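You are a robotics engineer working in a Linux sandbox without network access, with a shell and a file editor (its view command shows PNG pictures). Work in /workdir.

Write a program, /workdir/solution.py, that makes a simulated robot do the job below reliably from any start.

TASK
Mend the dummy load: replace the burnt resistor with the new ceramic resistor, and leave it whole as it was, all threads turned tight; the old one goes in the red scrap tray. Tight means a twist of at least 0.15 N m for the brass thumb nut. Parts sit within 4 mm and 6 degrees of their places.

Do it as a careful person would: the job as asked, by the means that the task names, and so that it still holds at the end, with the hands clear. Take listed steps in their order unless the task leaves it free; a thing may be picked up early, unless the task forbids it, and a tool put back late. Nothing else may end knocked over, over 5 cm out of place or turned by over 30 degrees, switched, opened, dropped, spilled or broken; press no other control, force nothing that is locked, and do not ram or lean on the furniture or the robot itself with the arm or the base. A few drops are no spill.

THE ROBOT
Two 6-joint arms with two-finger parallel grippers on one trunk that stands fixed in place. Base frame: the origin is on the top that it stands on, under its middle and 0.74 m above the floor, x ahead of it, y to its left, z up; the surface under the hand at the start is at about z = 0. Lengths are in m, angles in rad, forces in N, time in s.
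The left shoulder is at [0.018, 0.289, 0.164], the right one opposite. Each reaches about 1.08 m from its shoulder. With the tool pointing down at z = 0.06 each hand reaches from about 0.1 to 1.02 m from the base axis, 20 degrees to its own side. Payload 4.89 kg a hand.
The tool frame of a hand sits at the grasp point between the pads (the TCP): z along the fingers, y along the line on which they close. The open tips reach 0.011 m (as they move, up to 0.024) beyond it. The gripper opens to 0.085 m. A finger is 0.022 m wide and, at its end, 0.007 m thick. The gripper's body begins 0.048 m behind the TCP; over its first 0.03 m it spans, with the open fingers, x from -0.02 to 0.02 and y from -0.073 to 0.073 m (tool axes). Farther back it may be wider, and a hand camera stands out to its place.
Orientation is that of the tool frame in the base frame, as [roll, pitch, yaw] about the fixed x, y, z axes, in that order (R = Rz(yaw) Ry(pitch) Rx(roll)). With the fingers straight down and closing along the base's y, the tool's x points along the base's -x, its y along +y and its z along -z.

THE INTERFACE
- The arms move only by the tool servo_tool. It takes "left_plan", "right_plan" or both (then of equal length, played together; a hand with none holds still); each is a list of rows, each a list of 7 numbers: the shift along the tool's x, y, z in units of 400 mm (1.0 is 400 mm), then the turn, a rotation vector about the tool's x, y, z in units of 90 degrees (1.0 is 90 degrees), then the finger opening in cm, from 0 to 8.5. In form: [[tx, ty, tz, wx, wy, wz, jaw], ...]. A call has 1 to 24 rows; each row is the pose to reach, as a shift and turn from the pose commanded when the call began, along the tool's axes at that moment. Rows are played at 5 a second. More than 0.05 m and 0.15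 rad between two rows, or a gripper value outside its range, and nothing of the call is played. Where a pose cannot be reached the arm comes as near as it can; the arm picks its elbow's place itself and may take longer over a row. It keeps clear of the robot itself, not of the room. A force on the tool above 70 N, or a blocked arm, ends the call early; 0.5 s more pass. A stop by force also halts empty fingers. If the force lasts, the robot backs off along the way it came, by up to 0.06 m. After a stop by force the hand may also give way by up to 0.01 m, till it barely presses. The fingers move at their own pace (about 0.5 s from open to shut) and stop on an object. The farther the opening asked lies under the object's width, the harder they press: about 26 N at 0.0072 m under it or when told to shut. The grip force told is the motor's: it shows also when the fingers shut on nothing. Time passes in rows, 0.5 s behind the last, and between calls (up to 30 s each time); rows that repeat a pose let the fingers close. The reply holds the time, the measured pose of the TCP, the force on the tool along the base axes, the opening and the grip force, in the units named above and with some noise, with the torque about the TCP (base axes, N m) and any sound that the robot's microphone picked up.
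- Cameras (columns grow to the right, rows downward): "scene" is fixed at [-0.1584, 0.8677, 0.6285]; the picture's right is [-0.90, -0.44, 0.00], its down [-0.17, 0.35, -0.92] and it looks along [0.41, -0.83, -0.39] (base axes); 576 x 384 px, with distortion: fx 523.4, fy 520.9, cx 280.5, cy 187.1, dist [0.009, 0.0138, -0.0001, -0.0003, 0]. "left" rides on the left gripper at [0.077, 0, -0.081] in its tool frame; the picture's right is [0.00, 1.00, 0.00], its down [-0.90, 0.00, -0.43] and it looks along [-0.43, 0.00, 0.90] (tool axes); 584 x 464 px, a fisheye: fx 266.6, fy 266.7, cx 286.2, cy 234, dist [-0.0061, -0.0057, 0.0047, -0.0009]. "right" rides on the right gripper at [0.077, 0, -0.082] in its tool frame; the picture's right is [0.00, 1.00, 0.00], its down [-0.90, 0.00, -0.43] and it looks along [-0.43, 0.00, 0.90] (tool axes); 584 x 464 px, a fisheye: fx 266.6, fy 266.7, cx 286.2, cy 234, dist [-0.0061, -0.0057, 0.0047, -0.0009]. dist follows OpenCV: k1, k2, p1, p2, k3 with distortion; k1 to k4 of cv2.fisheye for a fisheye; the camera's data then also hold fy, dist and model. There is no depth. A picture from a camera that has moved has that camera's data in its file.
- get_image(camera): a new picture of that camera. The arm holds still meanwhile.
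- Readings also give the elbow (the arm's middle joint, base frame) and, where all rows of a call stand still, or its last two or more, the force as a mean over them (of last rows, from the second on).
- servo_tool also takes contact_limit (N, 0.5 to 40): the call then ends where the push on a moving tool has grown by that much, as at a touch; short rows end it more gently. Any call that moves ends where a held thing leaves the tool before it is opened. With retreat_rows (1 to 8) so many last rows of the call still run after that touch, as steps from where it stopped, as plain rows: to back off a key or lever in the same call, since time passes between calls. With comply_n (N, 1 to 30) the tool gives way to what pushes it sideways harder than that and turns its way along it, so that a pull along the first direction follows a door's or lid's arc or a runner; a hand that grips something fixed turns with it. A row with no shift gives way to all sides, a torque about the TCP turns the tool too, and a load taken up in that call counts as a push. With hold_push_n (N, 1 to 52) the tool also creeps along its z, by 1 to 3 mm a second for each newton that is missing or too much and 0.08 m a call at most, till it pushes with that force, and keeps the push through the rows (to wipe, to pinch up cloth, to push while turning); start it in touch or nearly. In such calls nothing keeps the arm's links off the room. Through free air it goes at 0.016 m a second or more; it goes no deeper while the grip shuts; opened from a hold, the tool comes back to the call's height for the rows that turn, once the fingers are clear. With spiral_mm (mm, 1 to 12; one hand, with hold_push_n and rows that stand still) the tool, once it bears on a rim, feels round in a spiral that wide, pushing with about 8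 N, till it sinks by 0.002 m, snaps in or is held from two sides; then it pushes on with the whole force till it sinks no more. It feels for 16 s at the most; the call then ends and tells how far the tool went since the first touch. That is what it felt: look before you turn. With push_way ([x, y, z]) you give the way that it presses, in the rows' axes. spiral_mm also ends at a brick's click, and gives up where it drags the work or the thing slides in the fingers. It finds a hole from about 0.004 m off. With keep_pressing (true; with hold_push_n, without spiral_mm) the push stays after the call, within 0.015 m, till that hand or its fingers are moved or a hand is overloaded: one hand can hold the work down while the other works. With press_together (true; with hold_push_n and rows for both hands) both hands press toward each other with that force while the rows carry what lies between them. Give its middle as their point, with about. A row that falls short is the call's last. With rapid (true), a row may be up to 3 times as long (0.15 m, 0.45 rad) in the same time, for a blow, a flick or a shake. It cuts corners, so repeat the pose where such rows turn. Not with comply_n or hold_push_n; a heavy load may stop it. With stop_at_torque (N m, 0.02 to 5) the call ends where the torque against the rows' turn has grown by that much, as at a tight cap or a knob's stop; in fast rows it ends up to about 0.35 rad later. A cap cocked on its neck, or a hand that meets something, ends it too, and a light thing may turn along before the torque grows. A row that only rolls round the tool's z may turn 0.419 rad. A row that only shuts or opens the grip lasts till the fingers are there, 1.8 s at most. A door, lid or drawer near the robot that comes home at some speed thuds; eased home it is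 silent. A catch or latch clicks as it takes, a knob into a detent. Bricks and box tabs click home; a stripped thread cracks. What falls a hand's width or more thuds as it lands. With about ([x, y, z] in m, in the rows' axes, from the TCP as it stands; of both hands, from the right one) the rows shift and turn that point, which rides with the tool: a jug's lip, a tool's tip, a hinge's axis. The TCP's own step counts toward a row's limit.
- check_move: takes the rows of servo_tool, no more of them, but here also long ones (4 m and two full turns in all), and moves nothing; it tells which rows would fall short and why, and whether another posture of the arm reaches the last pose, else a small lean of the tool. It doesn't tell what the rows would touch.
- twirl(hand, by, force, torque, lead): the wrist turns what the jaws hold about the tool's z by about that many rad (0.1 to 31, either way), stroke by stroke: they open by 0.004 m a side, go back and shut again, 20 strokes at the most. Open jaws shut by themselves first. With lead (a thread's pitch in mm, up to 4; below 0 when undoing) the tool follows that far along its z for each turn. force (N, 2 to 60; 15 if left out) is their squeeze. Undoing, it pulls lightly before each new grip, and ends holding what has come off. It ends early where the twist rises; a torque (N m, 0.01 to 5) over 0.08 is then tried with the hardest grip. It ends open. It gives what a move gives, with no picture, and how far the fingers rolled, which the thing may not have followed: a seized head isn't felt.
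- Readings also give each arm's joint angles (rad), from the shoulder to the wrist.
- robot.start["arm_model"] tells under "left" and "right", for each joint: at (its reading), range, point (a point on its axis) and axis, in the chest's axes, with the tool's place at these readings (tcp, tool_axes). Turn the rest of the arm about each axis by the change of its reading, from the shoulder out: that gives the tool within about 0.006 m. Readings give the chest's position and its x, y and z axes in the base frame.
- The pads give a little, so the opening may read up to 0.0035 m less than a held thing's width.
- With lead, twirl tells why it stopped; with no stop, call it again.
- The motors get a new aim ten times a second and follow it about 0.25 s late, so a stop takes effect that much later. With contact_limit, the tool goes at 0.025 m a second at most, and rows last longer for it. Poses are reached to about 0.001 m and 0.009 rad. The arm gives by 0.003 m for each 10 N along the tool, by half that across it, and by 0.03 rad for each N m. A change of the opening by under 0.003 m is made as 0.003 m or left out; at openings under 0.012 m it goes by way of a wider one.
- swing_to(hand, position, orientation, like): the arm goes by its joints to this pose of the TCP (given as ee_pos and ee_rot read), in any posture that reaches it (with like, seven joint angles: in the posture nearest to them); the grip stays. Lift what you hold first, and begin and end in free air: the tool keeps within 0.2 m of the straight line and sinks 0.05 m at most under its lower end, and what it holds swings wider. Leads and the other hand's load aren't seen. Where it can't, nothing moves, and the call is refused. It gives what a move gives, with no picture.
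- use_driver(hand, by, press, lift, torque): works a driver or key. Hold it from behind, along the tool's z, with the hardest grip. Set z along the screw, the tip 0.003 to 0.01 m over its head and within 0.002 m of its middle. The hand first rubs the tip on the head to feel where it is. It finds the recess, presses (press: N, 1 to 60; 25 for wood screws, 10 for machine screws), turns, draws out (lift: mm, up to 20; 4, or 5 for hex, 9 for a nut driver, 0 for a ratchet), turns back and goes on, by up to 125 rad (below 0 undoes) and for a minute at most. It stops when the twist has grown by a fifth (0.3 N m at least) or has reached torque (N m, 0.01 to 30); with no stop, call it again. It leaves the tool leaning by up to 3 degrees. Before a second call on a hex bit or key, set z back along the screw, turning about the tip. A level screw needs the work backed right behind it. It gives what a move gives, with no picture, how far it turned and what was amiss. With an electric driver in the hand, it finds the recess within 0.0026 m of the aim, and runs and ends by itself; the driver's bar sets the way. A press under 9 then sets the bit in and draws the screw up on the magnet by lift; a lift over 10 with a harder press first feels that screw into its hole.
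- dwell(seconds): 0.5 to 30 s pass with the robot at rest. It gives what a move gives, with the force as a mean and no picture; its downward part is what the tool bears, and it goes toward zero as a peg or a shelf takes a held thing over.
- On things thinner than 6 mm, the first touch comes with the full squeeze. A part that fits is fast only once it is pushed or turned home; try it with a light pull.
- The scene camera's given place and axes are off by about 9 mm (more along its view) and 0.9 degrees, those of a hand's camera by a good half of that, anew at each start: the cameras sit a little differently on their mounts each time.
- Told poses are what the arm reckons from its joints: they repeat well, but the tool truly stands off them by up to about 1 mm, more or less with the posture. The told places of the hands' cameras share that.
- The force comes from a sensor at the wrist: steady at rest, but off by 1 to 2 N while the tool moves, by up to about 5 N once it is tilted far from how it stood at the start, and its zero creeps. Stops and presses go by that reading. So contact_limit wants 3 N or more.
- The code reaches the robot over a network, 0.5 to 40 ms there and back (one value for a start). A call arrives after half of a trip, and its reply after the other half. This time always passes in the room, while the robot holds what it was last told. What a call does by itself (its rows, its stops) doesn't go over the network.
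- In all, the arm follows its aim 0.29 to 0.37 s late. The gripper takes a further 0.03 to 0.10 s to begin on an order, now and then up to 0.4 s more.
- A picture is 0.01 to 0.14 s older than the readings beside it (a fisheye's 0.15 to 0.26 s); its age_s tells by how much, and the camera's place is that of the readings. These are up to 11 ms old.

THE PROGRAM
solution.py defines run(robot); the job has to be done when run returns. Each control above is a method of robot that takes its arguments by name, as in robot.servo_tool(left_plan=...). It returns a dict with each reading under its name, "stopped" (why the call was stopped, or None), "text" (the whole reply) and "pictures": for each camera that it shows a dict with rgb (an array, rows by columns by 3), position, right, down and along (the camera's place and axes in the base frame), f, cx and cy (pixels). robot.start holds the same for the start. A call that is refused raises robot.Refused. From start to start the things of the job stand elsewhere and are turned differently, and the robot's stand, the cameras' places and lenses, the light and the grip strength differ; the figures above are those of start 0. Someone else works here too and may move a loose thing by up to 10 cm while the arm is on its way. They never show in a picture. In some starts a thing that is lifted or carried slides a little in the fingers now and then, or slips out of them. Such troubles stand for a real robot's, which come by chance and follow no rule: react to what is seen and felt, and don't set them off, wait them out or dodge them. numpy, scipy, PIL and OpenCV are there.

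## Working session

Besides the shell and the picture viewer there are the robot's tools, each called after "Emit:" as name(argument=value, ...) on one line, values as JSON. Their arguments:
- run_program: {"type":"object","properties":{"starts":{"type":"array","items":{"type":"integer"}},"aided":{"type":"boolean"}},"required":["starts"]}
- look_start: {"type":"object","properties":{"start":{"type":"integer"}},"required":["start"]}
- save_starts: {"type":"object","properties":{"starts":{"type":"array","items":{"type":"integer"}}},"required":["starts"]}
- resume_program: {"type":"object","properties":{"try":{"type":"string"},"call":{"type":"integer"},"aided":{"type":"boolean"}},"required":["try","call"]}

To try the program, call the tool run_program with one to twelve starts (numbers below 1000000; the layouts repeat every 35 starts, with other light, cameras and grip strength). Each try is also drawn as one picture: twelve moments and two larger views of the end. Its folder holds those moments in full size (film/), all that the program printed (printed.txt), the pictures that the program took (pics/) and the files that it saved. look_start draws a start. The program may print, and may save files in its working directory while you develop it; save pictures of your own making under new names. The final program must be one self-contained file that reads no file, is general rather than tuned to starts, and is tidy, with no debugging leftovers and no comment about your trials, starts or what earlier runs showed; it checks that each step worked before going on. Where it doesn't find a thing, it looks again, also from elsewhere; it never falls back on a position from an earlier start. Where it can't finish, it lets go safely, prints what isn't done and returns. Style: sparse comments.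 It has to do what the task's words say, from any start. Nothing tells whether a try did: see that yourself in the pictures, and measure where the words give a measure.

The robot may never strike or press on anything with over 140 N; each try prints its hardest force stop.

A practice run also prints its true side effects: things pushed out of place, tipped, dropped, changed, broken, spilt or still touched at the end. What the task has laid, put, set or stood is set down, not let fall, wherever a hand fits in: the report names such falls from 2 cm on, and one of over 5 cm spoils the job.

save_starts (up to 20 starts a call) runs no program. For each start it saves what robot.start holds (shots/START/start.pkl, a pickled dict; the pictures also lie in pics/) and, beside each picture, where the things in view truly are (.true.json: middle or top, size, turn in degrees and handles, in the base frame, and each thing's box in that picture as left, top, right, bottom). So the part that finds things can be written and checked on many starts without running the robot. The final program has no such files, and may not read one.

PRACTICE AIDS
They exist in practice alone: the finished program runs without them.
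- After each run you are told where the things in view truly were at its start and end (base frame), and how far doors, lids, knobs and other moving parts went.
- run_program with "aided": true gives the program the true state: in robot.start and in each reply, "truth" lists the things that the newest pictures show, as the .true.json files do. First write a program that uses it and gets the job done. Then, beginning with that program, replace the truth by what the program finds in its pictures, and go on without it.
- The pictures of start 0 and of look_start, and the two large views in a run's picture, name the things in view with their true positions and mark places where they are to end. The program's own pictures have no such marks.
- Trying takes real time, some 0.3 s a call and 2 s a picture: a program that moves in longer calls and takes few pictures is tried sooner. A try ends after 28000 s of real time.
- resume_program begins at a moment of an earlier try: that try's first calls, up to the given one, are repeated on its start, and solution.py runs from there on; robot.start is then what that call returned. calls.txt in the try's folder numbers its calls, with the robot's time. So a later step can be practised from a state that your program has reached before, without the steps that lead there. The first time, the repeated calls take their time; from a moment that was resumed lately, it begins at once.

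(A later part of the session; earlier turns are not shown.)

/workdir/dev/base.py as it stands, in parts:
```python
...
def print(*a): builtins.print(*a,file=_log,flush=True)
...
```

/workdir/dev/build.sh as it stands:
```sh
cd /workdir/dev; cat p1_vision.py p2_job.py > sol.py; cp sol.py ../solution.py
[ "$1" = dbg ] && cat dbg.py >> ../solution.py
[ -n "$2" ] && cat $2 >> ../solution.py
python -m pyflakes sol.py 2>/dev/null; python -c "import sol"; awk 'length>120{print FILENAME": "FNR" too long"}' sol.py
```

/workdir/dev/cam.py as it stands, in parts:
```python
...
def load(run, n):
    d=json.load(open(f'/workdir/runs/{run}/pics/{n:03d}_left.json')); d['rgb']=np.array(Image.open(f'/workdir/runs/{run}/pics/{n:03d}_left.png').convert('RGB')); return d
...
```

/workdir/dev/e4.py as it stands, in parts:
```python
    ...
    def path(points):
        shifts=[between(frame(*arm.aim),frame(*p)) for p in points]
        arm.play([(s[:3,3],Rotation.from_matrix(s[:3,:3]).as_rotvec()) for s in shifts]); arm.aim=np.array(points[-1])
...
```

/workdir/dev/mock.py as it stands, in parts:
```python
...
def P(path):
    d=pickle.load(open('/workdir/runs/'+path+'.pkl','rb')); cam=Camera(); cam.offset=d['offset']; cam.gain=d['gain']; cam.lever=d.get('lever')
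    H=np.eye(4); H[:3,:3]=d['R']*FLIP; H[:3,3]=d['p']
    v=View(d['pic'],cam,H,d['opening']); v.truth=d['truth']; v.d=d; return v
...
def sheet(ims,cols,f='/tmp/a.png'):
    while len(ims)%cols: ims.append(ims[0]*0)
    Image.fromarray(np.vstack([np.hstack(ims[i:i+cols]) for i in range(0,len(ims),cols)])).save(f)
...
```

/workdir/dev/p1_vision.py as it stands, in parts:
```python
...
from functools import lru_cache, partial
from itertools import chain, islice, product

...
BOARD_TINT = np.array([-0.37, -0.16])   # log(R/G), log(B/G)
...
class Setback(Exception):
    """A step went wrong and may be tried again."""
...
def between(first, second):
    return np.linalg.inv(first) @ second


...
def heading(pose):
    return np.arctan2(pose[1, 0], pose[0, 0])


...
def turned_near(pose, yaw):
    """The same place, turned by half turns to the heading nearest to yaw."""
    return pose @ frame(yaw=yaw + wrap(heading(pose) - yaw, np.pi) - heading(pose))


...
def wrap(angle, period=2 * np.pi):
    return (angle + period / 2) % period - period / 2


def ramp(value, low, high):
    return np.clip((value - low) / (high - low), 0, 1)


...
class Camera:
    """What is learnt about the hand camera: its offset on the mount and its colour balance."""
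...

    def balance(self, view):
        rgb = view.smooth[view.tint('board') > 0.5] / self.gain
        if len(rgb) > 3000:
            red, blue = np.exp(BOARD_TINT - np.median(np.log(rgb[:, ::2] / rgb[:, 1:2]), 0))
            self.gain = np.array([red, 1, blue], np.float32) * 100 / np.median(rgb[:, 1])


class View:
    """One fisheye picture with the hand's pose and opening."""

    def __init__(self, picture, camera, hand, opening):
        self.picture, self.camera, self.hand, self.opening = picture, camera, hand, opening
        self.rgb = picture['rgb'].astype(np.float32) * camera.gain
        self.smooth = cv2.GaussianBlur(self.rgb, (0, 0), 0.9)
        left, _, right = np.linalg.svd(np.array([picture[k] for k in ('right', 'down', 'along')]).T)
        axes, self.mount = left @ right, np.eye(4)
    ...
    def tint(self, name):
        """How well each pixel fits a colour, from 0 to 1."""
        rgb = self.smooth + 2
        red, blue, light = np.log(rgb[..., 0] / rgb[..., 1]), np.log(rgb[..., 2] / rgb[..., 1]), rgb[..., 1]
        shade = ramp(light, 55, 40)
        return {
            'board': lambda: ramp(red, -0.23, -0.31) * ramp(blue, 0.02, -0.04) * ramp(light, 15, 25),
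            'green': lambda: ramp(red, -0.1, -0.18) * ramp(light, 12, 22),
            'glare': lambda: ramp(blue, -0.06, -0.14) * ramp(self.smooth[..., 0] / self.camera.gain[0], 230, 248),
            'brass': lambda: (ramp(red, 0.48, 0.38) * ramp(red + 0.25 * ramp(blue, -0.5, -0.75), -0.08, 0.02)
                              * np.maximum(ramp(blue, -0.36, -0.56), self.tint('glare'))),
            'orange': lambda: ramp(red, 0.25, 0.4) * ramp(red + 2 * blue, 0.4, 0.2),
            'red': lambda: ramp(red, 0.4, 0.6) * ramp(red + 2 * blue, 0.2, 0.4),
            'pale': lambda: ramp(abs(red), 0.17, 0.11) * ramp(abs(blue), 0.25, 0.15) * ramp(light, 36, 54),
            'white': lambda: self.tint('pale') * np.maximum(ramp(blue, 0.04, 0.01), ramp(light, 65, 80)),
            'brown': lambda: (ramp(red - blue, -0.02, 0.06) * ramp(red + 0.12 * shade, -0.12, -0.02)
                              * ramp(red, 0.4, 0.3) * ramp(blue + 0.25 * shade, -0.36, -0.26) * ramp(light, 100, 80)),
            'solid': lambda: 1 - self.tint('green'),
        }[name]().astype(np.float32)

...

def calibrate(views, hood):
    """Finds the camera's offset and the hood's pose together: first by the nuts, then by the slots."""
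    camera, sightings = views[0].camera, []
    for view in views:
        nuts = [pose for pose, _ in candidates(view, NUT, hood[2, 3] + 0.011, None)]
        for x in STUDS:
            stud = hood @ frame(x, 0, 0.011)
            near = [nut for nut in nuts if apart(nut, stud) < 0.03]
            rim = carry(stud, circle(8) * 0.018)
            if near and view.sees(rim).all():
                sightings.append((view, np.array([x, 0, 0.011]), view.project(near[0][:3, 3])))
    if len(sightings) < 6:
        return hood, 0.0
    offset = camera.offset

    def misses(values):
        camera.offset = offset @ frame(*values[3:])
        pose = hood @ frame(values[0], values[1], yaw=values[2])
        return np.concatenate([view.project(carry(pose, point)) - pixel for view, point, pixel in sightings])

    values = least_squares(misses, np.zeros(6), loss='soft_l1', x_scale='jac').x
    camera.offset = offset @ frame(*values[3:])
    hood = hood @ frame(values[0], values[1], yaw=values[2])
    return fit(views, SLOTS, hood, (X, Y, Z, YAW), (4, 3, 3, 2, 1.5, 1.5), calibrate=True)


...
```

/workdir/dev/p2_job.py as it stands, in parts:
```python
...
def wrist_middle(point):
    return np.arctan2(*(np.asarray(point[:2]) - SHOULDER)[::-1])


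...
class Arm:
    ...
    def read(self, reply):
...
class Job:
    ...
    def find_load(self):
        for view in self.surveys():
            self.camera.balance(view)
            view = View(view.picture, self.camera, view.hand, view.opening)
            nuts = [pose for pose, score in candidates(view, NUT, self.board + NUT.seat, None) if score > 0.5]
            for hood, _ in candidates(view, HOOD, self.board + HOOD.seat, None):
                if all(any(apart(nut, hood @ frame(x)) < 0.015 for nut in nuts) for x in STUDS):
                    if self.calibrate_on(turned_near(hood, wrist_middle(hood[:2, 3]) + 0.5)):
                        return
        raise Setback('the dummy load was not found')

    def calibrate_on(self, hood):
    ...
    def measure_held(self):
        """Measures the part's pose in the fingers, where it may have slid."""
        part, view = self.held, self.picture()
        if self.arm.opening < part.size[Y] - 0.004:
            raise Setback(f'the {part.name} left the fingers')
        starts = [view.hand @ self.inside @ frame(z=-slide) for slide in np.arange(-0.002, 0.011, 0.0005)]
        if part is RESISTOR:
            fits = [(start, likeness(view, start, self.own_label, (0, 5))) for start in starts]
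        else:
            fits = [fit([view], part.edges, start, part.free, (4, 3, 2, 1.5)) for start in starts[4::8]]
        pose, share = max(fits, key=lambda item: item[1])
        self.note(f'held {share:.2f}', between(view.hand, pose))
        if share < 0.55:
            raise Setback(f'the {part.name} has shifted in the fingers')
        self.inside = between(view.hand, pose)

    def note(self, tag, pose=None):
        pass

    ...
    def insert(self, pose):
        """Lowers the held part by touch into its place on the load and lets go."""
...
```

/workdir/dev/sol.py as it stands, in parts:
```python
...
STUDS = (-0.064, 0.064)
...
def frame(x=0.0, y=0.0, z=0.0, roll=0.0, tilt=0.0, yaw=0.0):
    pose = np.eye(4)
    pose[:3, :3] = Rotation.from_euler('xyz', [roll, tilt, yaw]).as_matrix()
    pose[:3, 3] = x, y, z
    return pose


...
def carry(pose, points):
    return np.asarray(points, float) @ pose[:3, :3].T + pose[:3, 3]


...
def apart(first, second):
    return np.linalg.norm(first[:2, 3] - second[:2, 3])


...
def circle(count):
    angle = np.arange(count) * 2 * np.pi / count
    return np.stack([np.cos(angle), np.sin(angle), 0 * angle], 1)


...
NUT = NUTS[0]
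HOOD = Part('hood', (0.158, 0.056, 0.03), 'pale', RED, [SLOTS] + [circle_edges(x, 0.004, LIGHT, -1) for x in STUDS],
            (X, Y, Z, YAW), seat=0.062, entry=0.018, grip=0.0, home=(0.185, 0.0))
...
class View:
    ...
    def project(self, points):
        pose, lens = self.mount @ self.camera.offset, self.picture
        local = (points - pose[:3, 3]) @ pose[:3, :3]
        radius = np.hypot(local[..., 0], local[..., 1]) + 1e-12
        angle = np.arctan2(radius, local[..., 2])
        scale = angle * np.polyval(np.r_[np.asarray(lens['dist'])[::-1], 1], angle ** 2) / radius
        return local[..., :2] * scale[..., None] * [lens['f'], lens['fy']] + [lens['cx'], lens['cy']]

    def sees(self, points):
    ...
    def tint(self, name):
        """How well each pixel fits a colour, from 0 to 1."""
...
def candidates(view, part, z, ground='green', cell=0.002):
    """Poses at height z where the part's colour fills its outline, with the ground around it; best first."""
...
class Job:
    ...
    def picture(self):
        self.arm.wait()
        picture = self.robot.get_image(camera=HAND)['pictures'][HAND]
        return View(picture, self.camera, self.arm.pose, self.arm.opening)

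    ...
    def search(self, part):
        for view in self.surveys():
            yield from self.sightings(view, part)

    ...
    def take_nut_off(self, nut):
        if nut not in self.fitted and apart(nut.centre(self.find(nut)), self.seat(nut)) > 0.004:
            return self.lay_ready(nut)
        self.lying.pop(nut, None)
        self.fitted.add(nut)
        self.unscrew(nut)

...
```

```bash
cd /workdir && python - <<'EOF'
p='dev/p1_vision.py'; s=open(p).read()
old=s[s.index("    def balance(self, view):"):s.index("class View:")]
s=s.replace(old,'''    def balance(self, view):
        """Takes the board, the least red of the large things in view, as the standard of colour and light."""
        rgb = (view.smooth / self.gain).reshape(-1, 3) + 0.1
        rgb = rgb[rgb[:, 1] > 0.3 * np.percentile(rgb[:, 1], 80)]
        tints = np.log(rgb[:, ::2] / rgb[:, 1:2])
        board = tints[:, 0] < np.percentile(tints[:, 0], 5) + 0.08
        red, blue = np.exp(BOARD_TINT - np.median(tints[board], 0))
        self.gain = np.array([red, 1, blue], np.float32) * 100 / np.median(rgb[board, 1])


''')
open(p,'w').write(s)
p='dev/p2_job.py'; s=open(p).read()
s=s.replace("""        self.inside = between(view.hand, pose)

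""","""        self.inside = between(view.hand, pose)
        self.inside[Y, 3] = 0.0     # the fingers centre it better than the camera can tell

""")
open(p,'w').write(s)
EOF
sh dev/build.sh dbg; cat > /tmp/q.py <<'EOF'
import sys,glob; sys.path.insert(0,'/workdir/dev')
from mock import *
rows=[];G=[]
for d in sorted(glob.glob('/workdir/runs/03[01]*'))+sorted(glob.glob('/workdir/runs/02[6789]*')):
    n=d.split('/')[-1]; v=P(n+'/p001'); old=P(n+'/p003').camera.gain
    c=Camera(); c.balance(View(v.picture,c,v.hand,v.opening)); g=c.gain.copy(); worst=0
    for cast in ((1.25,1,.8),(.8,1,1.25),(.6,.6,.6),(1.2,1.2,1.2),(.85,1,.85),(1.15,1,1.15)):
        pic=dict(v.picture); pic['rgb']=np.clip(pic['rgb']*np.array(cast),0,255).round().astype(np.uint8)
        c=Camera(); c.balance(View(pic,c,v.hand,v.opening)); worst=max(worst,abs(np.log(c.gain*cast/g)).max())
    G.append(g); rows.append(np.r_[np.log(g/old),worst])
    if abs(rows[-1]).max()>0.02: print(n,g,old,rows[-1].round(3))
G=np.array(G); print(len(G),np.median(rows,0).round(3)*100); print('R/G gain',np.sort(np.log(G[:,0]/G[:,1]))); print('B/G',np.sort(np.log(G[:,2]/G[:,1]))); print('G',np.sort(G[:,1]))
EOF
python /tmp/q.py
```

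```text
sol.py: 1127 too long
030_start36 [0.94 0.96 1.03] [1.02 1.04 1.11] [-0.08 -0.08 -0.08  0.  ]
030_start37 [1.11 1.12 1.24] [0.97 0.99 1.09] [0.13 0.13 0.13 0.  ]
030_start38 [0.9  0.93 1.01] [0.84 0.87 0.95] [0.07 0.06 0.07 0.  ]
030_start43 [1.12 1.13 1.24] [1.01 1.02 1.11] [0.11 0.1  0.11 0.  ]
030_start46 [1.02 1.   1.07] [0.92 0.91 0.97] [0.1 0.1 0.1 0. ]
031_start48 [1.12 1.15 1.24] [1.04 1.07 1.16] [0.07 0.07 0.07 0.  ]
031_start50 [1.07 1.26 1.5 ] [1. 1. 1.] [0.06 0.23 0.41 0.  ]
026_start8 [1.18 1.09 1.06] [1.13 1.07 1.03] [0.04 0.02 0.03 0.  ]
027_start3 [0.99 0.94 0.96] [1.11 1.04 1.06] [-0.1 -0.1 -0.1  0. ]
028_start3 [1.   0.94 0.96] [1.1  1.04 1.06] [-0.1 -0.1 -0.1  0. ]
029_start28 [1.01 1.12 1.23] [1.06 1.16 1.29] [-0.05 -0.03 -0.04  0.  ]
44 [-0.2 -0.3 -0.3  0.2]
R/G gain [-0.17 -0.1  -0.06 -0.05 -0.05 -0.04 -0.04 -0.04 -0.04 -0.03 -0.03 -0.03 -0.03 -0.03 -0.02 -0.02 -0.01 -0.01 -0.01 -0.01 -0.01 -0.01 -0.01 -0.01 -0.01 -0.01 -0.   -0.    0.    0.    0.    0.    0.01
  0.01  0.01  0.01  0.02  0.02  0.02  0.06  0.06  0.06  0.06  0.08]
B/G [-0.03  0.02  0.02  0.02  0.02  0.03  0.03  0.04  0.04  0.04  0.05  0.05  0.05  0.06  0.06  0.06  0.06  0.06  0.07  0.07  0.07  0.07  0.07  0.07  0.07  0.07  0.08  0.08  0.08  0.08  0.08  0.08  0.09
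  0.09  0.09  0.09  0.1   0.1   0.1   0.11  0.11  0.11  0.13  0.18]
G [0.89 0.9  0.9  0.91 0.93 0.94 0.94 0.94 0.94 0.95 0.96 0.96 0.96 1.   1.   1.   1.02 1.03 1.04 1.05 1.06 1.06 1.07 1.07 1.07 1.09 1.09 1.09 1.1  1.12 1.12 1.13 1.15 1.15 1.15 1.22 1.22 1.23 1.23
 1.24 1.24 1.26 1.41 1.41]
```

```bash
cd /workdir && sed -i 's/np.percentile(tints\[:, 0\], 5) + 0.08/np.percentile(tints[:, 0], 5) + 0.12/' dev/p1_vision.py && sh dev/build.sh dbg; python /tmp/q.py | head -12 | cut -c1-100; sed -n 1127p dev/sol.py
```

```text
sol.py: 1127 too long
030_start36 [0.94 0.96 1.03] [1.02 1.04 1.11] [-0.08 -0.07 -0.08  0.  ]
030_start37 [1.11 1.13 1.24] [0.97 0.99 1.09] [0.14 0.13 0.14 0.  ]
030_start38 [0.9  0.93 1.01] [0.84 0.87 0.95] [0.07 0.07 0.07 0.  ]
030_start43 [1.12 1.13 1.24] [1.01 1.02 1.11] [0.11 0.11 0.11 0.  ]
030_start46 [1.02 1.01 1.08] [0.92 0.91 0.97] [0.11 0.1  0.1  0.  ]
031_start48 [1.12 1.15 1.24] [1.04 1.07 1.16] [0.07 0.07 0.07 0.  ]
031_start50 [1.07 1.26 1.51] [1. 1. 1.] [0.07 0.23 0.41 0.  ]
026_start8 [1.18 1.09 1.06] [1.13 1.07 1.03] [0.04 0.02 0.03 0.  ]
027_start3 [1.   0.94 0.96] [1.11 1.04 1.06] [-0.1 -0.1 -0.1  0. ]
028_start3 [1.   0.94 0.96] [1.1  1.04 1.06] [-0.1  -0.09 -0.09  0.  ]
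029_start28 [1.01 1.12 1.23] [1.06 1.16 1.29] [-0.05 -0.03 -0.04  0.  ]
44 [-0.1 -0.  -0.1  0.2]
            self.note(f'down ({shift[0] / 7e-4:.0f}, {shift[1] / 7e-4:.0f}) {self.height_over(pose) * 1000:.1f} F {arm.force}')
```

Emit:
save_starts(starts=[1021,1022,1023,1024,1025,1026,1027,1028,1029,1030,1031,1032,1033,1034,1035,1036,1037,1038,1039,1040])

```text
shots/1021: start.pkl, pics/000_scene.true.json, pics/000_right.true.json, pics/000_left.true.json
shots/1022: start.pkl, pics/000_scene.true.json, pics/000_right.true.json, pics/000_left.true.json
shots/1023: start.pkl, pics/000_scene.true.json, pics/000_right.true.json, pics/000_left.true.json
shots/1024: start.pkl, pics/000_scene.true.json, pics/000_right.true.json, pics/000_left.true.json
shots/1025: start.pkl, pics/000_scene.true.json, pics/000_right.true.json, pics/000_left.true.json
shots/1026: start.pkl, pics/000_scene.true.json, pics/000_right.true.json, pics/000_left.true.json
shots/1027: start.pkl, pics/000_scene.true.json, pics/000_right.true.json, pics/000_left.true.json
shots/1028: start.pkl, pics/000_scene.true.json, pics/000_right.true.json, pics/000_left.true.json
shots/1029: start.pkl, pics/000_scene.true.json, pics/000_right.true.json, pics/000_left.true.json
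shots/1030: start.pkl, pics/000_scene.true.json, pics/000_right.true.json, pics/000_left.true.json
shots/1031: start.pkl, pics/000_scene.true.json, pics/000_right.true.json, pics/000_left.true.json
shots/1032: start.pkl, pics/000_scene.true.json, pics/000_right.true.json, pics/000_left.true.json
shots/1033: start.pkl, pics/000_scene.true.json, pics/000_right.true.json, pics/000_left.true.json
shots/1034: start.pkl, pics/000_scene.true.json, pics/000_right.true.json, pics/000_left.true.json
shots/1035: start.pkl, pics/000_scene.true.json, pics/000_right.true.json, pics/000_left.true.json
shots/1036: start.pkl, pics/000_scene.true.json, pics/000_right.true.json, pics/000_left.true.json
shots/1037: start.pkl, pics/000_scene.true.json, pics/000_right.true.json, pics/000_left.true.json
shots/1038: start.pkl, pics/000_scene.true.json, pics/000_right.true.json, pics/000_left.true.json
shots/1039: start.pkl, pics/000_scene.true.json, pics/000_right.true.json, pics/000_left.true.json
shots/1040: start.pkl, pics/000_scene.true.json, pics/000_right.true.json, pics/000_left.true.json
```

Emit:
save_starts(starts=[1041,1042,1043,1044,1045,1046,1047,1048,1049,1050,1051,1052,1053,1054,1055,1056,1057,1058,1059,1060])

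```text
shots/1041: start.pkl, pics/000_scene.true.json, pics/000_right.true.json, pics/000_left.true.json
shots/1042: start.pkl, pics/000_scene.true.json, pics/000_right.true.json, pics/000_left.true.json
shots/1043: start.pkl, pics/000_scene.true.json, pics/000_right.true.json, pics/000_left.true.json
shots/1044: start.pkl, pics/000_scene.true.json, pics/000_right.true.json, pics/000_left.true.json
shots/1045: start.pkl, pics/000_scene.true.json, pics/000_right.true.json, pics/000_left.true.json
shots/1046: start.pkl, pics/000_scene.true.json, pics/000_right.true.json, pics/000_left.true.json
shots/1047: start.pkl, pics/000_scene.true.json, pics/000_right.true.json, pics/000_left.true.json
shots/1048: start.pkl, pics/000_scene.true.json, pics/000_right.true.json, pics/000_left.true.json
shots/1049: start.pkl, pics/000_scene.true.json, pics/000_right.true.json, pics/000_left.true.json
shots/1050: start.pkl, pics/000_scene.true.json, pics/000_right.true.json, pics/000_left.true.json
shots/1051: start.pkl, pics/000_scene.true.json, pics/000_right.true.json, pics/000_left.true.json
shots/1052: start.pkl, pics/000_scene.true.json, pics/000_right.true.json, pics/000_left.true.json
shots/1053: start.pkl, pics/000_scene.true.json, pics/000_right.true.json, pics/000_left.true.json
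shots/1054: start.pkl, pics/000_scene.true.json, pics/000_right.true.json, pics/000_left.true.json
shots/1055: start.pkl, pics/000_scene.true.json, pics/000_right.true.json, pics/000_left.true.json
shots/1056: start.pkl, pics/000_scene.true.json, pics/000_right.true.json, pics/000_left.true.json
shots/1057: start.pkl, pics/000_scene.true.json, pics/000_right.true.json, pics/000_left.true.json
shots/1058: start.pkl, pics/000_scene.true.json, pics/000_right.true.json, pics/000_left.true.json
shots/1059: start.pkl, pics/000_scene.true.json, pics/000_right.true.json, pics/000_left.true.json
shots/1060: start.pkl, pics/000_scene.true.json, pics/000_right.true.json, pics/000_left.true.json
```

Emit:
save_starts(starts=[1061,1062,1063,1064,1065,1066,1067,1068,1069,1070,1071,1072,1073,1074,1075,1076,1077,1078,1079,1080])

```text
shots/1061: start.pkl, pics/000_scene.true.json, pics/000_right.true.json, pics/000_left.true.json
shots/1062: start.pkl, pics/000_scene.true.json, pics/000_right.true.json, pics/000_left.true.json
shots/1063: start.pkl, pics/000_scene.true.json, pics/000_right.true.json, pics/000_left.true.json
shots/1064: start.pkl, pics/000_scene.true.json, pics/000_right.true.json, pics/000_left.true.json
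shots/1065: start.pkl, pics/000_scene.true.json, pics/000_right.true.json, pics/000_left.true.json
shots/1066: start.pkl, pics/000_scene.true.json, pics/000_right.true.json, pics/000_left.true.json
shots/1067: start.pkl, pics/000_scene.true.json, pics/000_right.true.json, pics/000_left.true.json
shots/1068: start.pkl, pics/000_scene.true.json, pics/000_right.true.json, pics/000_left.true.json
shots/1069: start.pkl, pics/000_scene.true.json, pics/000_right.true.json, pics/000_left.true.json
shots/1070: start.pkl, pics/000_scene.true.json, pics/000_right.true.json, pics/000_left.true.json
shots/1071: start.pkl, pics/000_scene.true.json, pics/000_right.true.json, pics/000_left.true.json
shots/1072: start.pkl, pics/000_scene.true.json, pics/000_right.true.json, pics/000_left.true.json
shots/1073: start.pkl, pics/000_scene.true.json, pics/000_right.true.json, pics/000_left.true.json
shots/1074: start.pkl, pics/000_scene.true.json, pics/000_right.true.json, pics/000_left.true.json
shots/1075: start.pkl, pics/000_scene.true.json, pics/000_right.true.json, pics/000_left.true.json
shots/1076: start.pkl, pics/000_scene.true.json, pics/000_right.true.json, pics/000_left.true.json
shots/1077: start.pkl, pics/000_scene.true.json, pics/000_right.true.json, pics/000_left.true.json
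shots/1078: start.pkl, pics/000_scene.true.json, pics/000_right.true.json, pics/000_left.true.json
shots/1079: start.pkl, pics/000_scene.true.json, pics/000_right.true.json, pics/000_left.true.json
shots/1080: start.pkl, pics/000_scene.true.json, pics/000_right.true.json, pics/000_left.true.json
```

```bash
cd /workdir && cat > /tmp/q2.py <<'EOF'
import sys,glob,re; sys.path.insert(0,'/workdir/dev')
from mock import *
ims=[]
for d in sorted(glob.glob('/workdir/runs/03[01]*'))+sorted(glob.glob('/workdir/runs/02[689]*')):
    n=d.split('/')[-1]; v=P(n+'/p001')
    k=re.search(r'STEP.*take_nut_off.*pic=(\d+)',open(d+'/log.txt').read())[1]
    c=Camera(); c.balance(View(v.picture,c,v.hand,v.opening)); v=View(v.picture,c,v.hand,v.opening)
    nuts=candidates(v,NUT,.01+NUT.seat,None); hoods=candidates(v,HOOD,.01+HOOD.seat,None)
    L=P(n+'/p010').d['load']
    a=[round(float(max([s for p,s in nuts if apart(p,L@frame(x))<.015],default=0)),2) for x in STUDS]
    h=[(round(float(s),2),round(apart(p,L)*1000)) for p,s in hoods if apart(p,L)<.05]
    print(n[4:],k,a,h, end=' | ' )
    if k!='7' and len(ims)<12:
        px=v.project(carry(L,[0,0,.06])).astype(int); sl=np.s_[px[1]-60:px[1]+60,px[0]-100:px[0]+100]
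        ims+= [np.clip(v.rgb[sl],0,255).astype(np.uint8),(np.dstack([v.tint('brass'),v.tint('pale'),v.tint('pale')])[sl]*255).astype(np.uint8)]
sheet(ims,4)
EOF
python /tmp/q2.py
```

```text
start35 8 [0.85, 0.65] [(0.57, 28)] | start36 9 [0.53, 0.0] [(0.56, 4)] | start37 8 [0.0, 0.49] [(0.57, 4)] | start38 9 [0.0, 0.0] [(0.59, 4)] | start39 7 [0.76, 0.81] [(0.58, 5)] | start40 7 [0.74, 0.74] [(0.62, 5)] | start41 7 [0.83, 0.84] [(0.61, 20)] | start42 7 [0.8, 0.77] [(0.59, 9)] | start43 8 [0.83, 0.86] [(0.52, 29)] | start44 7 [0.74, 0.83] [(0.64, 14)] | start45 7 [0.8, 0.81] [(0.61, 8)] | start46 8 [0.84, 0.82] [(0.53, 9)] | start47 7 [0.8, 0.79] [(0.53, 4)] | start48 8 [0.0, 0.0] [(0.56, 7)] | start49 7 [0.81, 0.76] [(0.55, 9)] | start50 7 [0.79, 0.77] [(0.67, 4)] | start51 7 [0.83, 0.81] [(0.57, 5)] | start52 7 [0.84, 0.82] [(0.65, 9)] | start53 7 [0.57, 0.56] [(0.6, 5)] | start54 7 [0.8, 0.79] [(0.56, 8)] | start55 7 [0.83, 0.78] [(0.63, 2)] | start56 7 [0.84, 0.8] [(0.7, 10)] | start57 7 [0.58, 0.49] [(0.57, 1)] | start58 7 [0.83, 0.75] [(0.63, 3)] | start2 8 [0.0, 0.0] [(0.57, 7)] | start8 7 [0.84, 0.86] [(0.51, 21)] | start10 7 [0.81, 0.82] [(0.75, 9)] | start21 7 [0.8, 0.77] [(0.69, 7)] | start25 8 [0.49, 0.0] [(0.55, 8)] | start3 8 [0.59, 0.0] [(0.57, 3)] | Traceback (most recent call last):
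  File "/tmp/q2.py", line 10, in <module>
    a=[round(float(max([s for p,s in nuts if apart(p,L@frame(x))<.015],default=0)),2) for x in STUDS]
                                                     ~^~~~~~~~~
ValueError: matmul: Input operand 0 does not have enough dimensions (has 0, gufunc core with signature (n?,k),(k,m?)->(n?,m?) requires 1)
```

View /tmp/a.png

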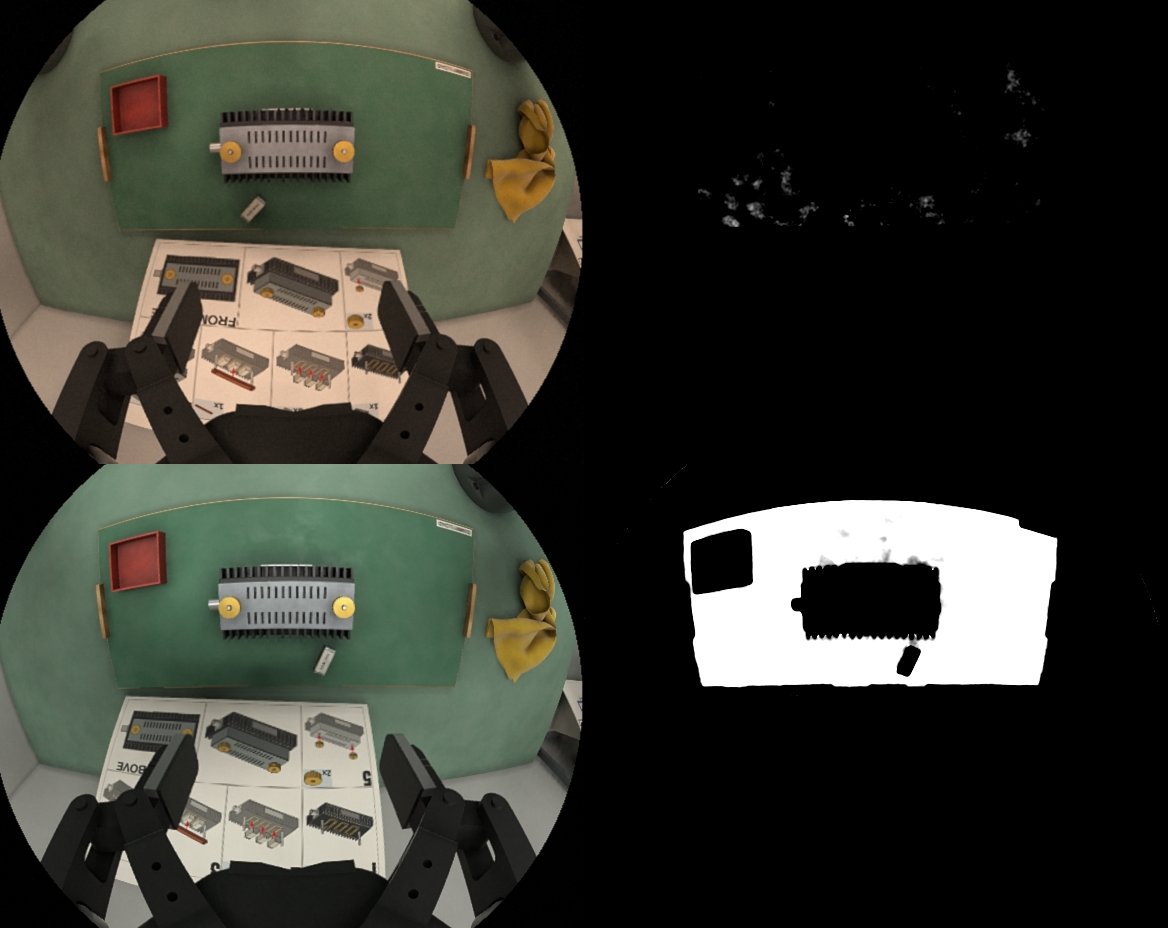

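```bash
cd /workdir && sed -i "s#+sorted(glob.glob('/workdir/runs/02\[689\]\*'))##; s/    print(n\[4:\],k,a,h, end=' | ' )//; s/len(ims)<12/len(ims)<14/" /tmp/q2.py && cat >> /tmp/q2.py <<'EOF'
Image.open('/tmp/a.png').resize((1200,720)).save('/tmp/a.png')
for n in ('030_start38','031_start48','030_start37'):
    v=P(n+'/p001'); c=Camera(); c.balance(View(v.picture,c,v.hand,v.opening)); v=View(v.picture,c,v.hand,v.opening); L=P(n+'/p012').d['load']
    for x in STUDS:
        px=v.project(carry(L,[x,0,.076])).astype(int); a=v.picture['rgb'][px[1]-1:px[1]+2:2,px[0]-9:px[0]+10:3]; print(n,c.gain,a[0].tolist())
EOF
python /tmp/q2.py
```

```text
030_start38 [0.9  0.93 1.01] [[106, 106, 88], [255, 255, 187], [255, 255, 189], [255, 255, 203], [102, 91, 65], [255, 246, 196], [255, 254, 217]]
030_start38 [0.9  0.93 1.01] [[159, 157, 153], [196, 186, 150], [255, 253, 218], [255, 255, 218], [255, 255, 208], [255, 254, 206], [254, 254, 197]]
031_start48 [1.12 1.15 1.24] [[57, 74, 59], [59, 71, 60], [149, 145, 119], [237, 229, 155], [236, 228, 152], [236, 230, 159], [237, 232, 165]]
031_start48 [1.12 1.15 1.24] [[134, 135, 133], [133, 130, 124], [206, 197, 151], [243, 237, 172], [241, 232, 163], [237, 231, 156], [246, 238, 167]]
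030_start37 [1.11 1.13 1.24] [[145, 145, 132], [229, 214, 141], [239, 223, 128], [233, 217, 133], [231, 222, 197], [157, 150, 95], [242, 238, 152]]
030_start37 [1.11 1.13 1.24] [[227, 222, 168], [247, 244, 169], [244, 240, 164], [214, 204, 168], [227, 214, 158], [247, 240, 153], [249, 243, 155]]
```

View /tmp/a.png

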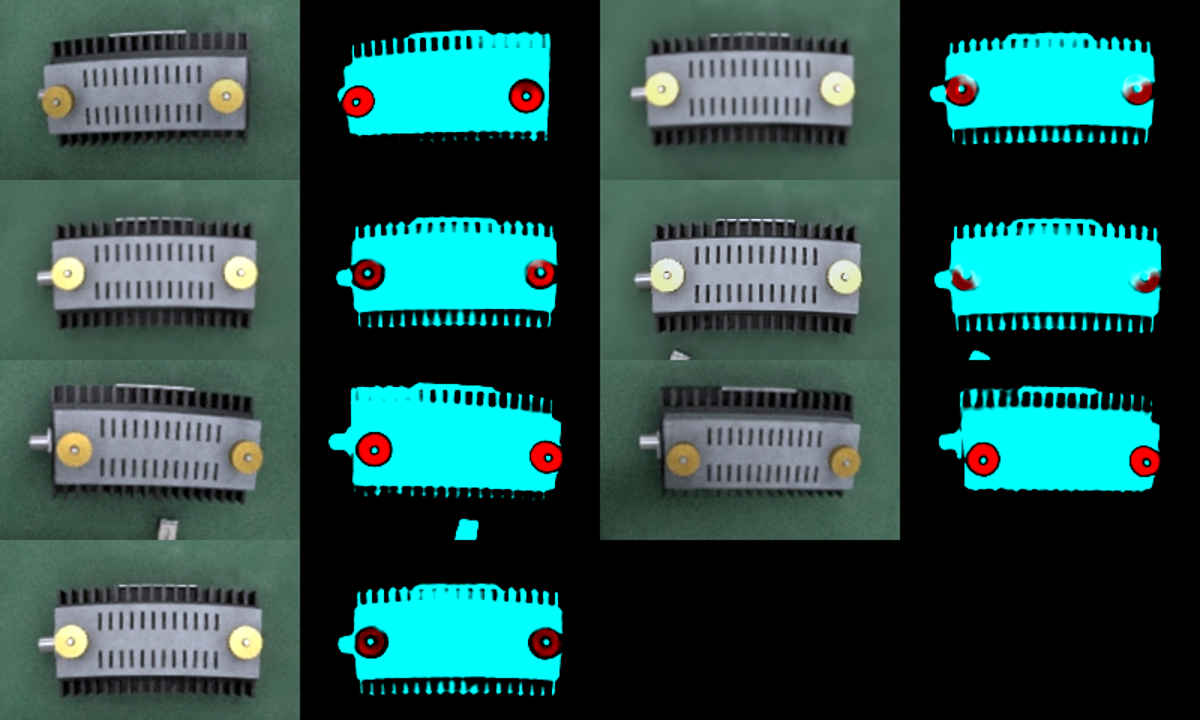

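```bash
cd /workdir && cat > dev/nuts.py <<'EOF'
import sys,glob,re,os
from mock import *
def job(n):
    cv2.setNumThreads(1)
    log=open('/workdir/runs/'+n+'/log.txt').read(); out=[]
    v=P(n+'/p001'); c=Camera(); c.balance(View(v.picture,c,v.hand,v.opening)); v=View(v.picture,c,v.hand,v.opening)
    k0=int(re.search(r'STEP.*take_nut_off.*pic=(\d+)',log)[1]); L=P(n+'/p%03d'%(k0+1)).d['load']
    def sc(v,L,z,xs):
        nuts=candidates(v,NUT,z,None); own=[max([s for p,s in nuts if apart(p,L@frame(x))<.012],default=0) for x in xs]
        return own
    first=sc(v,L,.086,STUDS)
    # calibration views
    cal=[]
    for k in range(k0-5,k0+1):
        u=P(n+'/p%03d'%k); u.camera.offset=P(n+'/p%03d'%(k0+1)).camera.offset; u=View(u.picture,c,u.hand,u.opening)
        cal+=[s for s,x in zip(sc(u,L,.083,STUDS),STUDS) if u.sees(carry(L@frame(x,0,.073),circle(8)*.018)).all()]
    stud=[]
    for m in re.finditer(r'PIC (\d+) \[.*\]\n  fit 66 \[\s*(\S+)\s+(\S+)\s+(\S+)',log):
        u=P(n+'/p%03d'%int(m[1])); u.camera.gain=c.gain; u=View(u.picture,u.camera,u.hand,u.opening); x,y,z=[float(a)/1000 for a in m.groups()[1:]]
        if z>.07: stud+=sc(u,frame(x,y,0),z,[0])
    return n[4:],np.round(first,2),round(float(min(cal)),2),round(float(min(stud,default=9)),2)
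if __name__=='__main__':
    import multiprocessing
    ns=[d.split('/')[-1] for p in sys.argv[1:] for d in sorted(glob.glob('/workdir/runs/%s*'%p))]
    with multiprocessing.Pool(2) as pool:
        print(' | '.join('%s %s %s %s'%(a[5:],b,c,d) for a,b,c,d in pool.map(job,ns)))
EOF
cd dev && python nuts.py 030 031
cat > /tmp/q3.py <<'EOF'
import sys,glob; sys.path.insert(0,'/workdir/dev')
from mock import *
R=[]
for d in sorted(glob.glob('/workdir/shots/*')):
    s=pickle.load(open(d+'/start.pkl','rb')); im=s['pictures']['right']['rgb'].astype(np.float32); sm=cv2.GaussianBlur(im,(0,0),1.5)
    g=sm[380:440,250:330].reshape(-1,3)   # gripper body
    px=sm.reshape(-1,3); px=px[px[:,1]>.3*np.percentile(px[:,1],80)]; t=np.log(px[:,::2]/px[:,1:2]); gr=(t[:,0]<np.percentile(t[:,0],20))
    gray=im.mean(2); hp=gray-cv2.GaussianBlur(gray,(0,0),1.0); mid=cv2.GaussianBlur(gray,(0,0),1.0)-cv2.GaussianBlur(gray,(0,0),2.0)
    sl=np.s_[60:400,100:480]; noise=np.median(abs(hp[sl])); sharp=np.percentile(abs(hp[sl]),99.5)/np.percentile(abs(mid[sl]),99.5)
    R.append([int(d.split('/')[-1]),*np.median(t[gr],0),np.median(px[gr,1]),noise,sharp,(im.max(2)>250).mean()*100])
R=np.array(R)
for k,n in enumerate(('red','blue','light','noise','sharp','clip'),1):
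    o=np.argsort(R[:,k]); print(n,'med %.2f'%np.median(R[:,k]),[(int(R[i,0]),round(R[i,k],2)) for i in np.r_[o[:4],o[-4:]]])
EOF
python /tmp/q3.py | sed 's/np.float64//g'
```

```text
35 [0.85 0.65] 0.71 0.9 | 36 [0.53 0.  ] 0.58 0.91 | 37 [0.   0.49] 0.81 0.9 | 38 [0 0] 0.44 0.91 | 39 [0.76 0.81] 0.77 0.9 | 40 [0.74 0.74] 0.78 0.89 | 41 [0.83 0.84] 0.7 0.9 | 42 [0.8  0.77] 0.77 0.89 | 43 [0.83 0.86] 0.0 0.91 | 44 [0.74 0.83] 0.62 0.91 | 45 [0.8  0.81] 0.48 0.9 | 46 [0.84 0.82] 0.0 0.9 | 47 [0.8  0.79] 0.78 0.91 | 48 [0 0] 0.6 0.91 | 49 [0.81 0.76] 0.52 0.9 | 50 [0.79 0.77] 0.78 9.0 | 51 [0.83 0.81] 0.78 0.89 | 52 [0.84 0.82] 0.76 0.91 | 53 [0.57 0.56] 0.79 0.91 | 54 [0.8  0.79] 0.0 0.91 | 55 [0.83 0.78] 0.81 0.91 | 56 [0.84 0.8 ] 0.63 0.9 | 57 [0.58 0.49] 0.73 0.9 | 58 [0.83 0.75] 0.83 0.91
red med -0.25 [(19, (-0.42)), (8, (-0.41)), (1025, (-0.41)), (1059, (-0.41)), (1043, (-0.15)), (1031, (-0.15)), (1079, (-0.13)), (28, (-0.12))]
blue med -0.19 [(1079, (-0.34)), (1080, (-0.3)), (1045, (-0.3)), (1077, (-0.29)), (8, (-0.12)), (3, (-0.11)), (1048, (-0.1)), (0, (-0.09))]
light med 95.66 [(32, (75.99)), (1022, (77.84)), (1067, (78.54)), (17, (80.56)), (0, (127.01)), (1065, (127.51)), (1042, (127.66)), (1021, (128.7))]
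noise med 0.72 [(1041, (0.41)), (1009, (0.41)), (1034, (0.42)), (33, (0.42)), (1046, (1.37)), (1073, (1.4)), (1004, (1.44)), (1042, (1.61))]
sharp med 1.07 [(25, (0.64)), (1075, (0.65)), (1016, (0.67)), (1074, (0.7)), (32, (1.52)), (1051, (1.52)), (17, (1.54)), (1026, (1.56))]
clip med 0.00 [(1, (0.0)), (10, (0.0)), (1001, (0.0)), (1004, (0.0)), (1011, (0.73)), (1021, (1.61)), (1071, (4.12)), (1079, (10.18))]
```

```bash
cd /workdir && python - <<'EOF'
p='dev/p1_vision.py'; s=open(p).read()
a=s.index("            'glare': lambda"); b=s.index("            'orange': lambda")
s=s[:a]+"""            'brass': lambda: (ramp(red, 0.48, 0.38) * ramp(blue - 0.38 * glare, -0.36, -0.56)
                              * ramp(red + 0.25 * ramp(blue, -0.5, -0.75) + 0.2 * glare, -0.08, 0.02)),
"""+s[b:]
s=s.replace("""        shade = ramp(light, 55, 40)
""","""        shade, glare = ramp(light, 55, 40), ramp(light / self.camera.gain[1], 180, 255)
""")
open(p,'w').write(s)
p='dev/p2_job.py'; s=open(p).read()
a=s.index("            nuts = [pose for pose, score in candidates(view, NUT"); b=s.index("        raise Setback('the dummy load was not found')")
s=s[:a]+"""            for hood in hoods_with_nuts(view, self.board):
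                if self.calibrate_on(turned_near(hood, wrist_middle(hood[:2, 3]) + 0.5)):
                    return
"""+s[b:]
open(p,'w').write(s)
p='dev/p1_vision.py'; s=open(p).read()
s=s.replace("def calibrate(views, hood):",'''def hoods_with_nuts(view, board):
    """The poses of what looks like the hood with a nut at each end."""
    nuts = [pose for pose, score in candidates(view, NUT, board + NUT.seat, None) if score > 0.45]
    for (hood, _), (first, second) in product(candidates(view, HOOD, board + HOOD.seat, None), combinations(nuts, 2)):
        x, y, _ = (second - first)[:3, 3]
        pose = frame(*(first + second)[:2, 3] / 2, hood[Z, 3], yaw=np.arctan2(y, x))
        if abs(np.hypot(x, y) - np.ptp(STUDS)) < 0.01 and apart(pose, hood) < 0.04:
            yield pose


def calibrate(views, hood):''').replace("from itertools import chain, islice, product","from itertools import chain, combinations, islice, product")
open(p,'w').write(s)
EOF
sh dev/build.sh dbg; cd dev; python nuts.py 030 031; cat > /tmp/q4.py <<'EOF'
import sys,glob,re; sys.path.insert(0,'/workdir/dev')
from mock import *
for d in sorted(glob.glob('/workdir/runs/03[01]*'))+sorted(glob.glob('/workdir/runs/02[689]*')):
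    n=d.split('/')[-1]; v=P(n+'/p001')
    k=int(re.search(r'STEP.*take_nut_off.*pic=(\d+)',open(d+'/log.txt').read())[1]); L=P(n+'/p%03d'%(k+1)).d['load']
    c=Camera(); c.balance(View(v.picture,c,v.hand,v.opening)); v=View(v.picture,c,v.hand,v.opening)
    print(n[9:],[(round(apart(h,L)*1000),round(float(np.degrees(wrap(heading(h)-heading(L),np.pi))))) for h in hoods_with_nuts(v,.01)],end=' ')
EOF
python /tmp/q4.py; echo; python loc2.py nut | awk '{print $1,$4,$5,$6,$7,$8,$9,$10,$11}' | tr -s ' ' | cut -c1-50 | paste - - | head -14
```

```text
sol.py: 1134 too long
35 [0.85 0.82] 0.71 0.91 | 36 [0.89 0.76] 0.8 0.91 | 37 [0.75 0.77] 0.81 0.9 | 38 [0.61 0.65] 0.75 0.91 | 39 [0.78 0.81] 0.81 0.9 | 40 [0.88 0.88] 0.78 0.89 | 41 [0.83 0.84] 0.7 0.9 | 42 [0.8  0.79] 0.77 0.89 | 43 [0.83 0.86] 0.0 0.91 | 44 [0.87 0.83] 0.77 0.91 | 45 [0.8  0.81] 0.79 0.9 | 46 [0.84 0.82] 0.0 0.9 | 47 [0.8  0.81] 0.78 0.91 | 48 [0.74 0.79] 0.78 0.91 | 49 [0.82 0.86] 0.81 0.9 | 50 [0.79 0.77] 0.78 9.0 | 51 [0.95 0.96] 0.78 0.89 | 52 [0.84 0.82] 0.76 0.91 | 53 [0.78 0.79] 0.79 0.91 | 54 [0.8 0.8] 0.0 0.91 | 55 [0.83 0.81] 0.81 0.91 | 56 [0.84 0.82] 0.77 0.9 | 57 [0.92 0.93] 0.73 0.9 | 58 [0.83 0.75] 0.83 0.91
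35 [(7, 0)] 36 [(2, 0)] 37 [(2, 1)] 38 [(5, -1)] 39 [(2, -1)] 40 [(5, 0)] 41 [(5, 0)] 42 [(6, 0)] 43 [(7, 0)] 44 [(5, 0)] 45 [(7, 1)] 46 [(10, 1)] 47 [(3, -1)] 48 [(9, 0)] 49 [(7, 0)] 50 [(3, 1)] 51 [(5, 0)] 52 [(6, -1)] 53 [(3, 0)] 54 [(6, 0)] 55 [(3, 0)] 56 [(5, 0)] 57 [(0, 0)] 58 [(1, 0)] 2 [] 8 [(5, 0)] 10 [(7, 0)] 21 [(3, -1)] 25 [(10, 0)] 3 [(3, 1)] 33 [(2, 1)] 9 [(8, 0)] 12 [(1, 0)] 17 [(13, 0)] 28 [(6, 0)] 5 [(0, 0)] 
0 s=0.64 err [ 0.4 -0.2 0.7] tilt 90/90	1 s=0.68 err [-0.4 -0.3 0.6] tilt 90/90 ev
6 s=0.55 err [-1.2 0. 0.5] tilt 90/90 ev	12 s=0.63 err [ 0.1 -0.4 -0.3] tilt 90/90
13 s=0.71 err [ 0.1 0.1 -0.1] tilt 0/0	18 s=0.75 err [0.2 0.3 0.2] tilt 0/0 ev
19 s=0.77 err [ 0.3 0.9 -0.6] tilt 0/0	24 s=0.76 err [ 1.1 0.2 -0.3] tilt 0/0
25 s=0.76 err [0.1 0.1 0.1] tilt 0/0 ev	31 s=0.75 err [ 0.9 -0.2 0. ] tilt
32 s=0.59 err [2.6 0.4 0.6] tilt 90/90 ev	34 s=0.71 err [-0.2 0.1 0.6] tilt 0/0 ev
35 s=0.62 err [-0.2 -0.9 0.5] tilt 90/90 ev	38 s=0.59 err [-0.6 0.4 -0.1] tilt 127/128 ev
43 s=0.70 err [-0.6 0.3 0.6] tilt 180/180 ev	44 s=0.74 err [-0.2 -0.1 1.1] tilt 90/90 ev
47 s=0.65 err [ 0.1 -0.8 0.6] tilt 180/180	48 s=0.77 err [0.3 0.5 0.5] tilt 0/0 ev
50 s=0.51 err [-1.1 -1. -2.1] tilt 0/35 ev	51 s=0.69 err [-0.4 -0.9 0.3] tilt 0/0 ev
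56 s=0.78 err [1. 0.3 0.2] tilt 0/0 ev	57 s=0.55 err [0.9 0.7 0.2] tilt 90/90 ev
```

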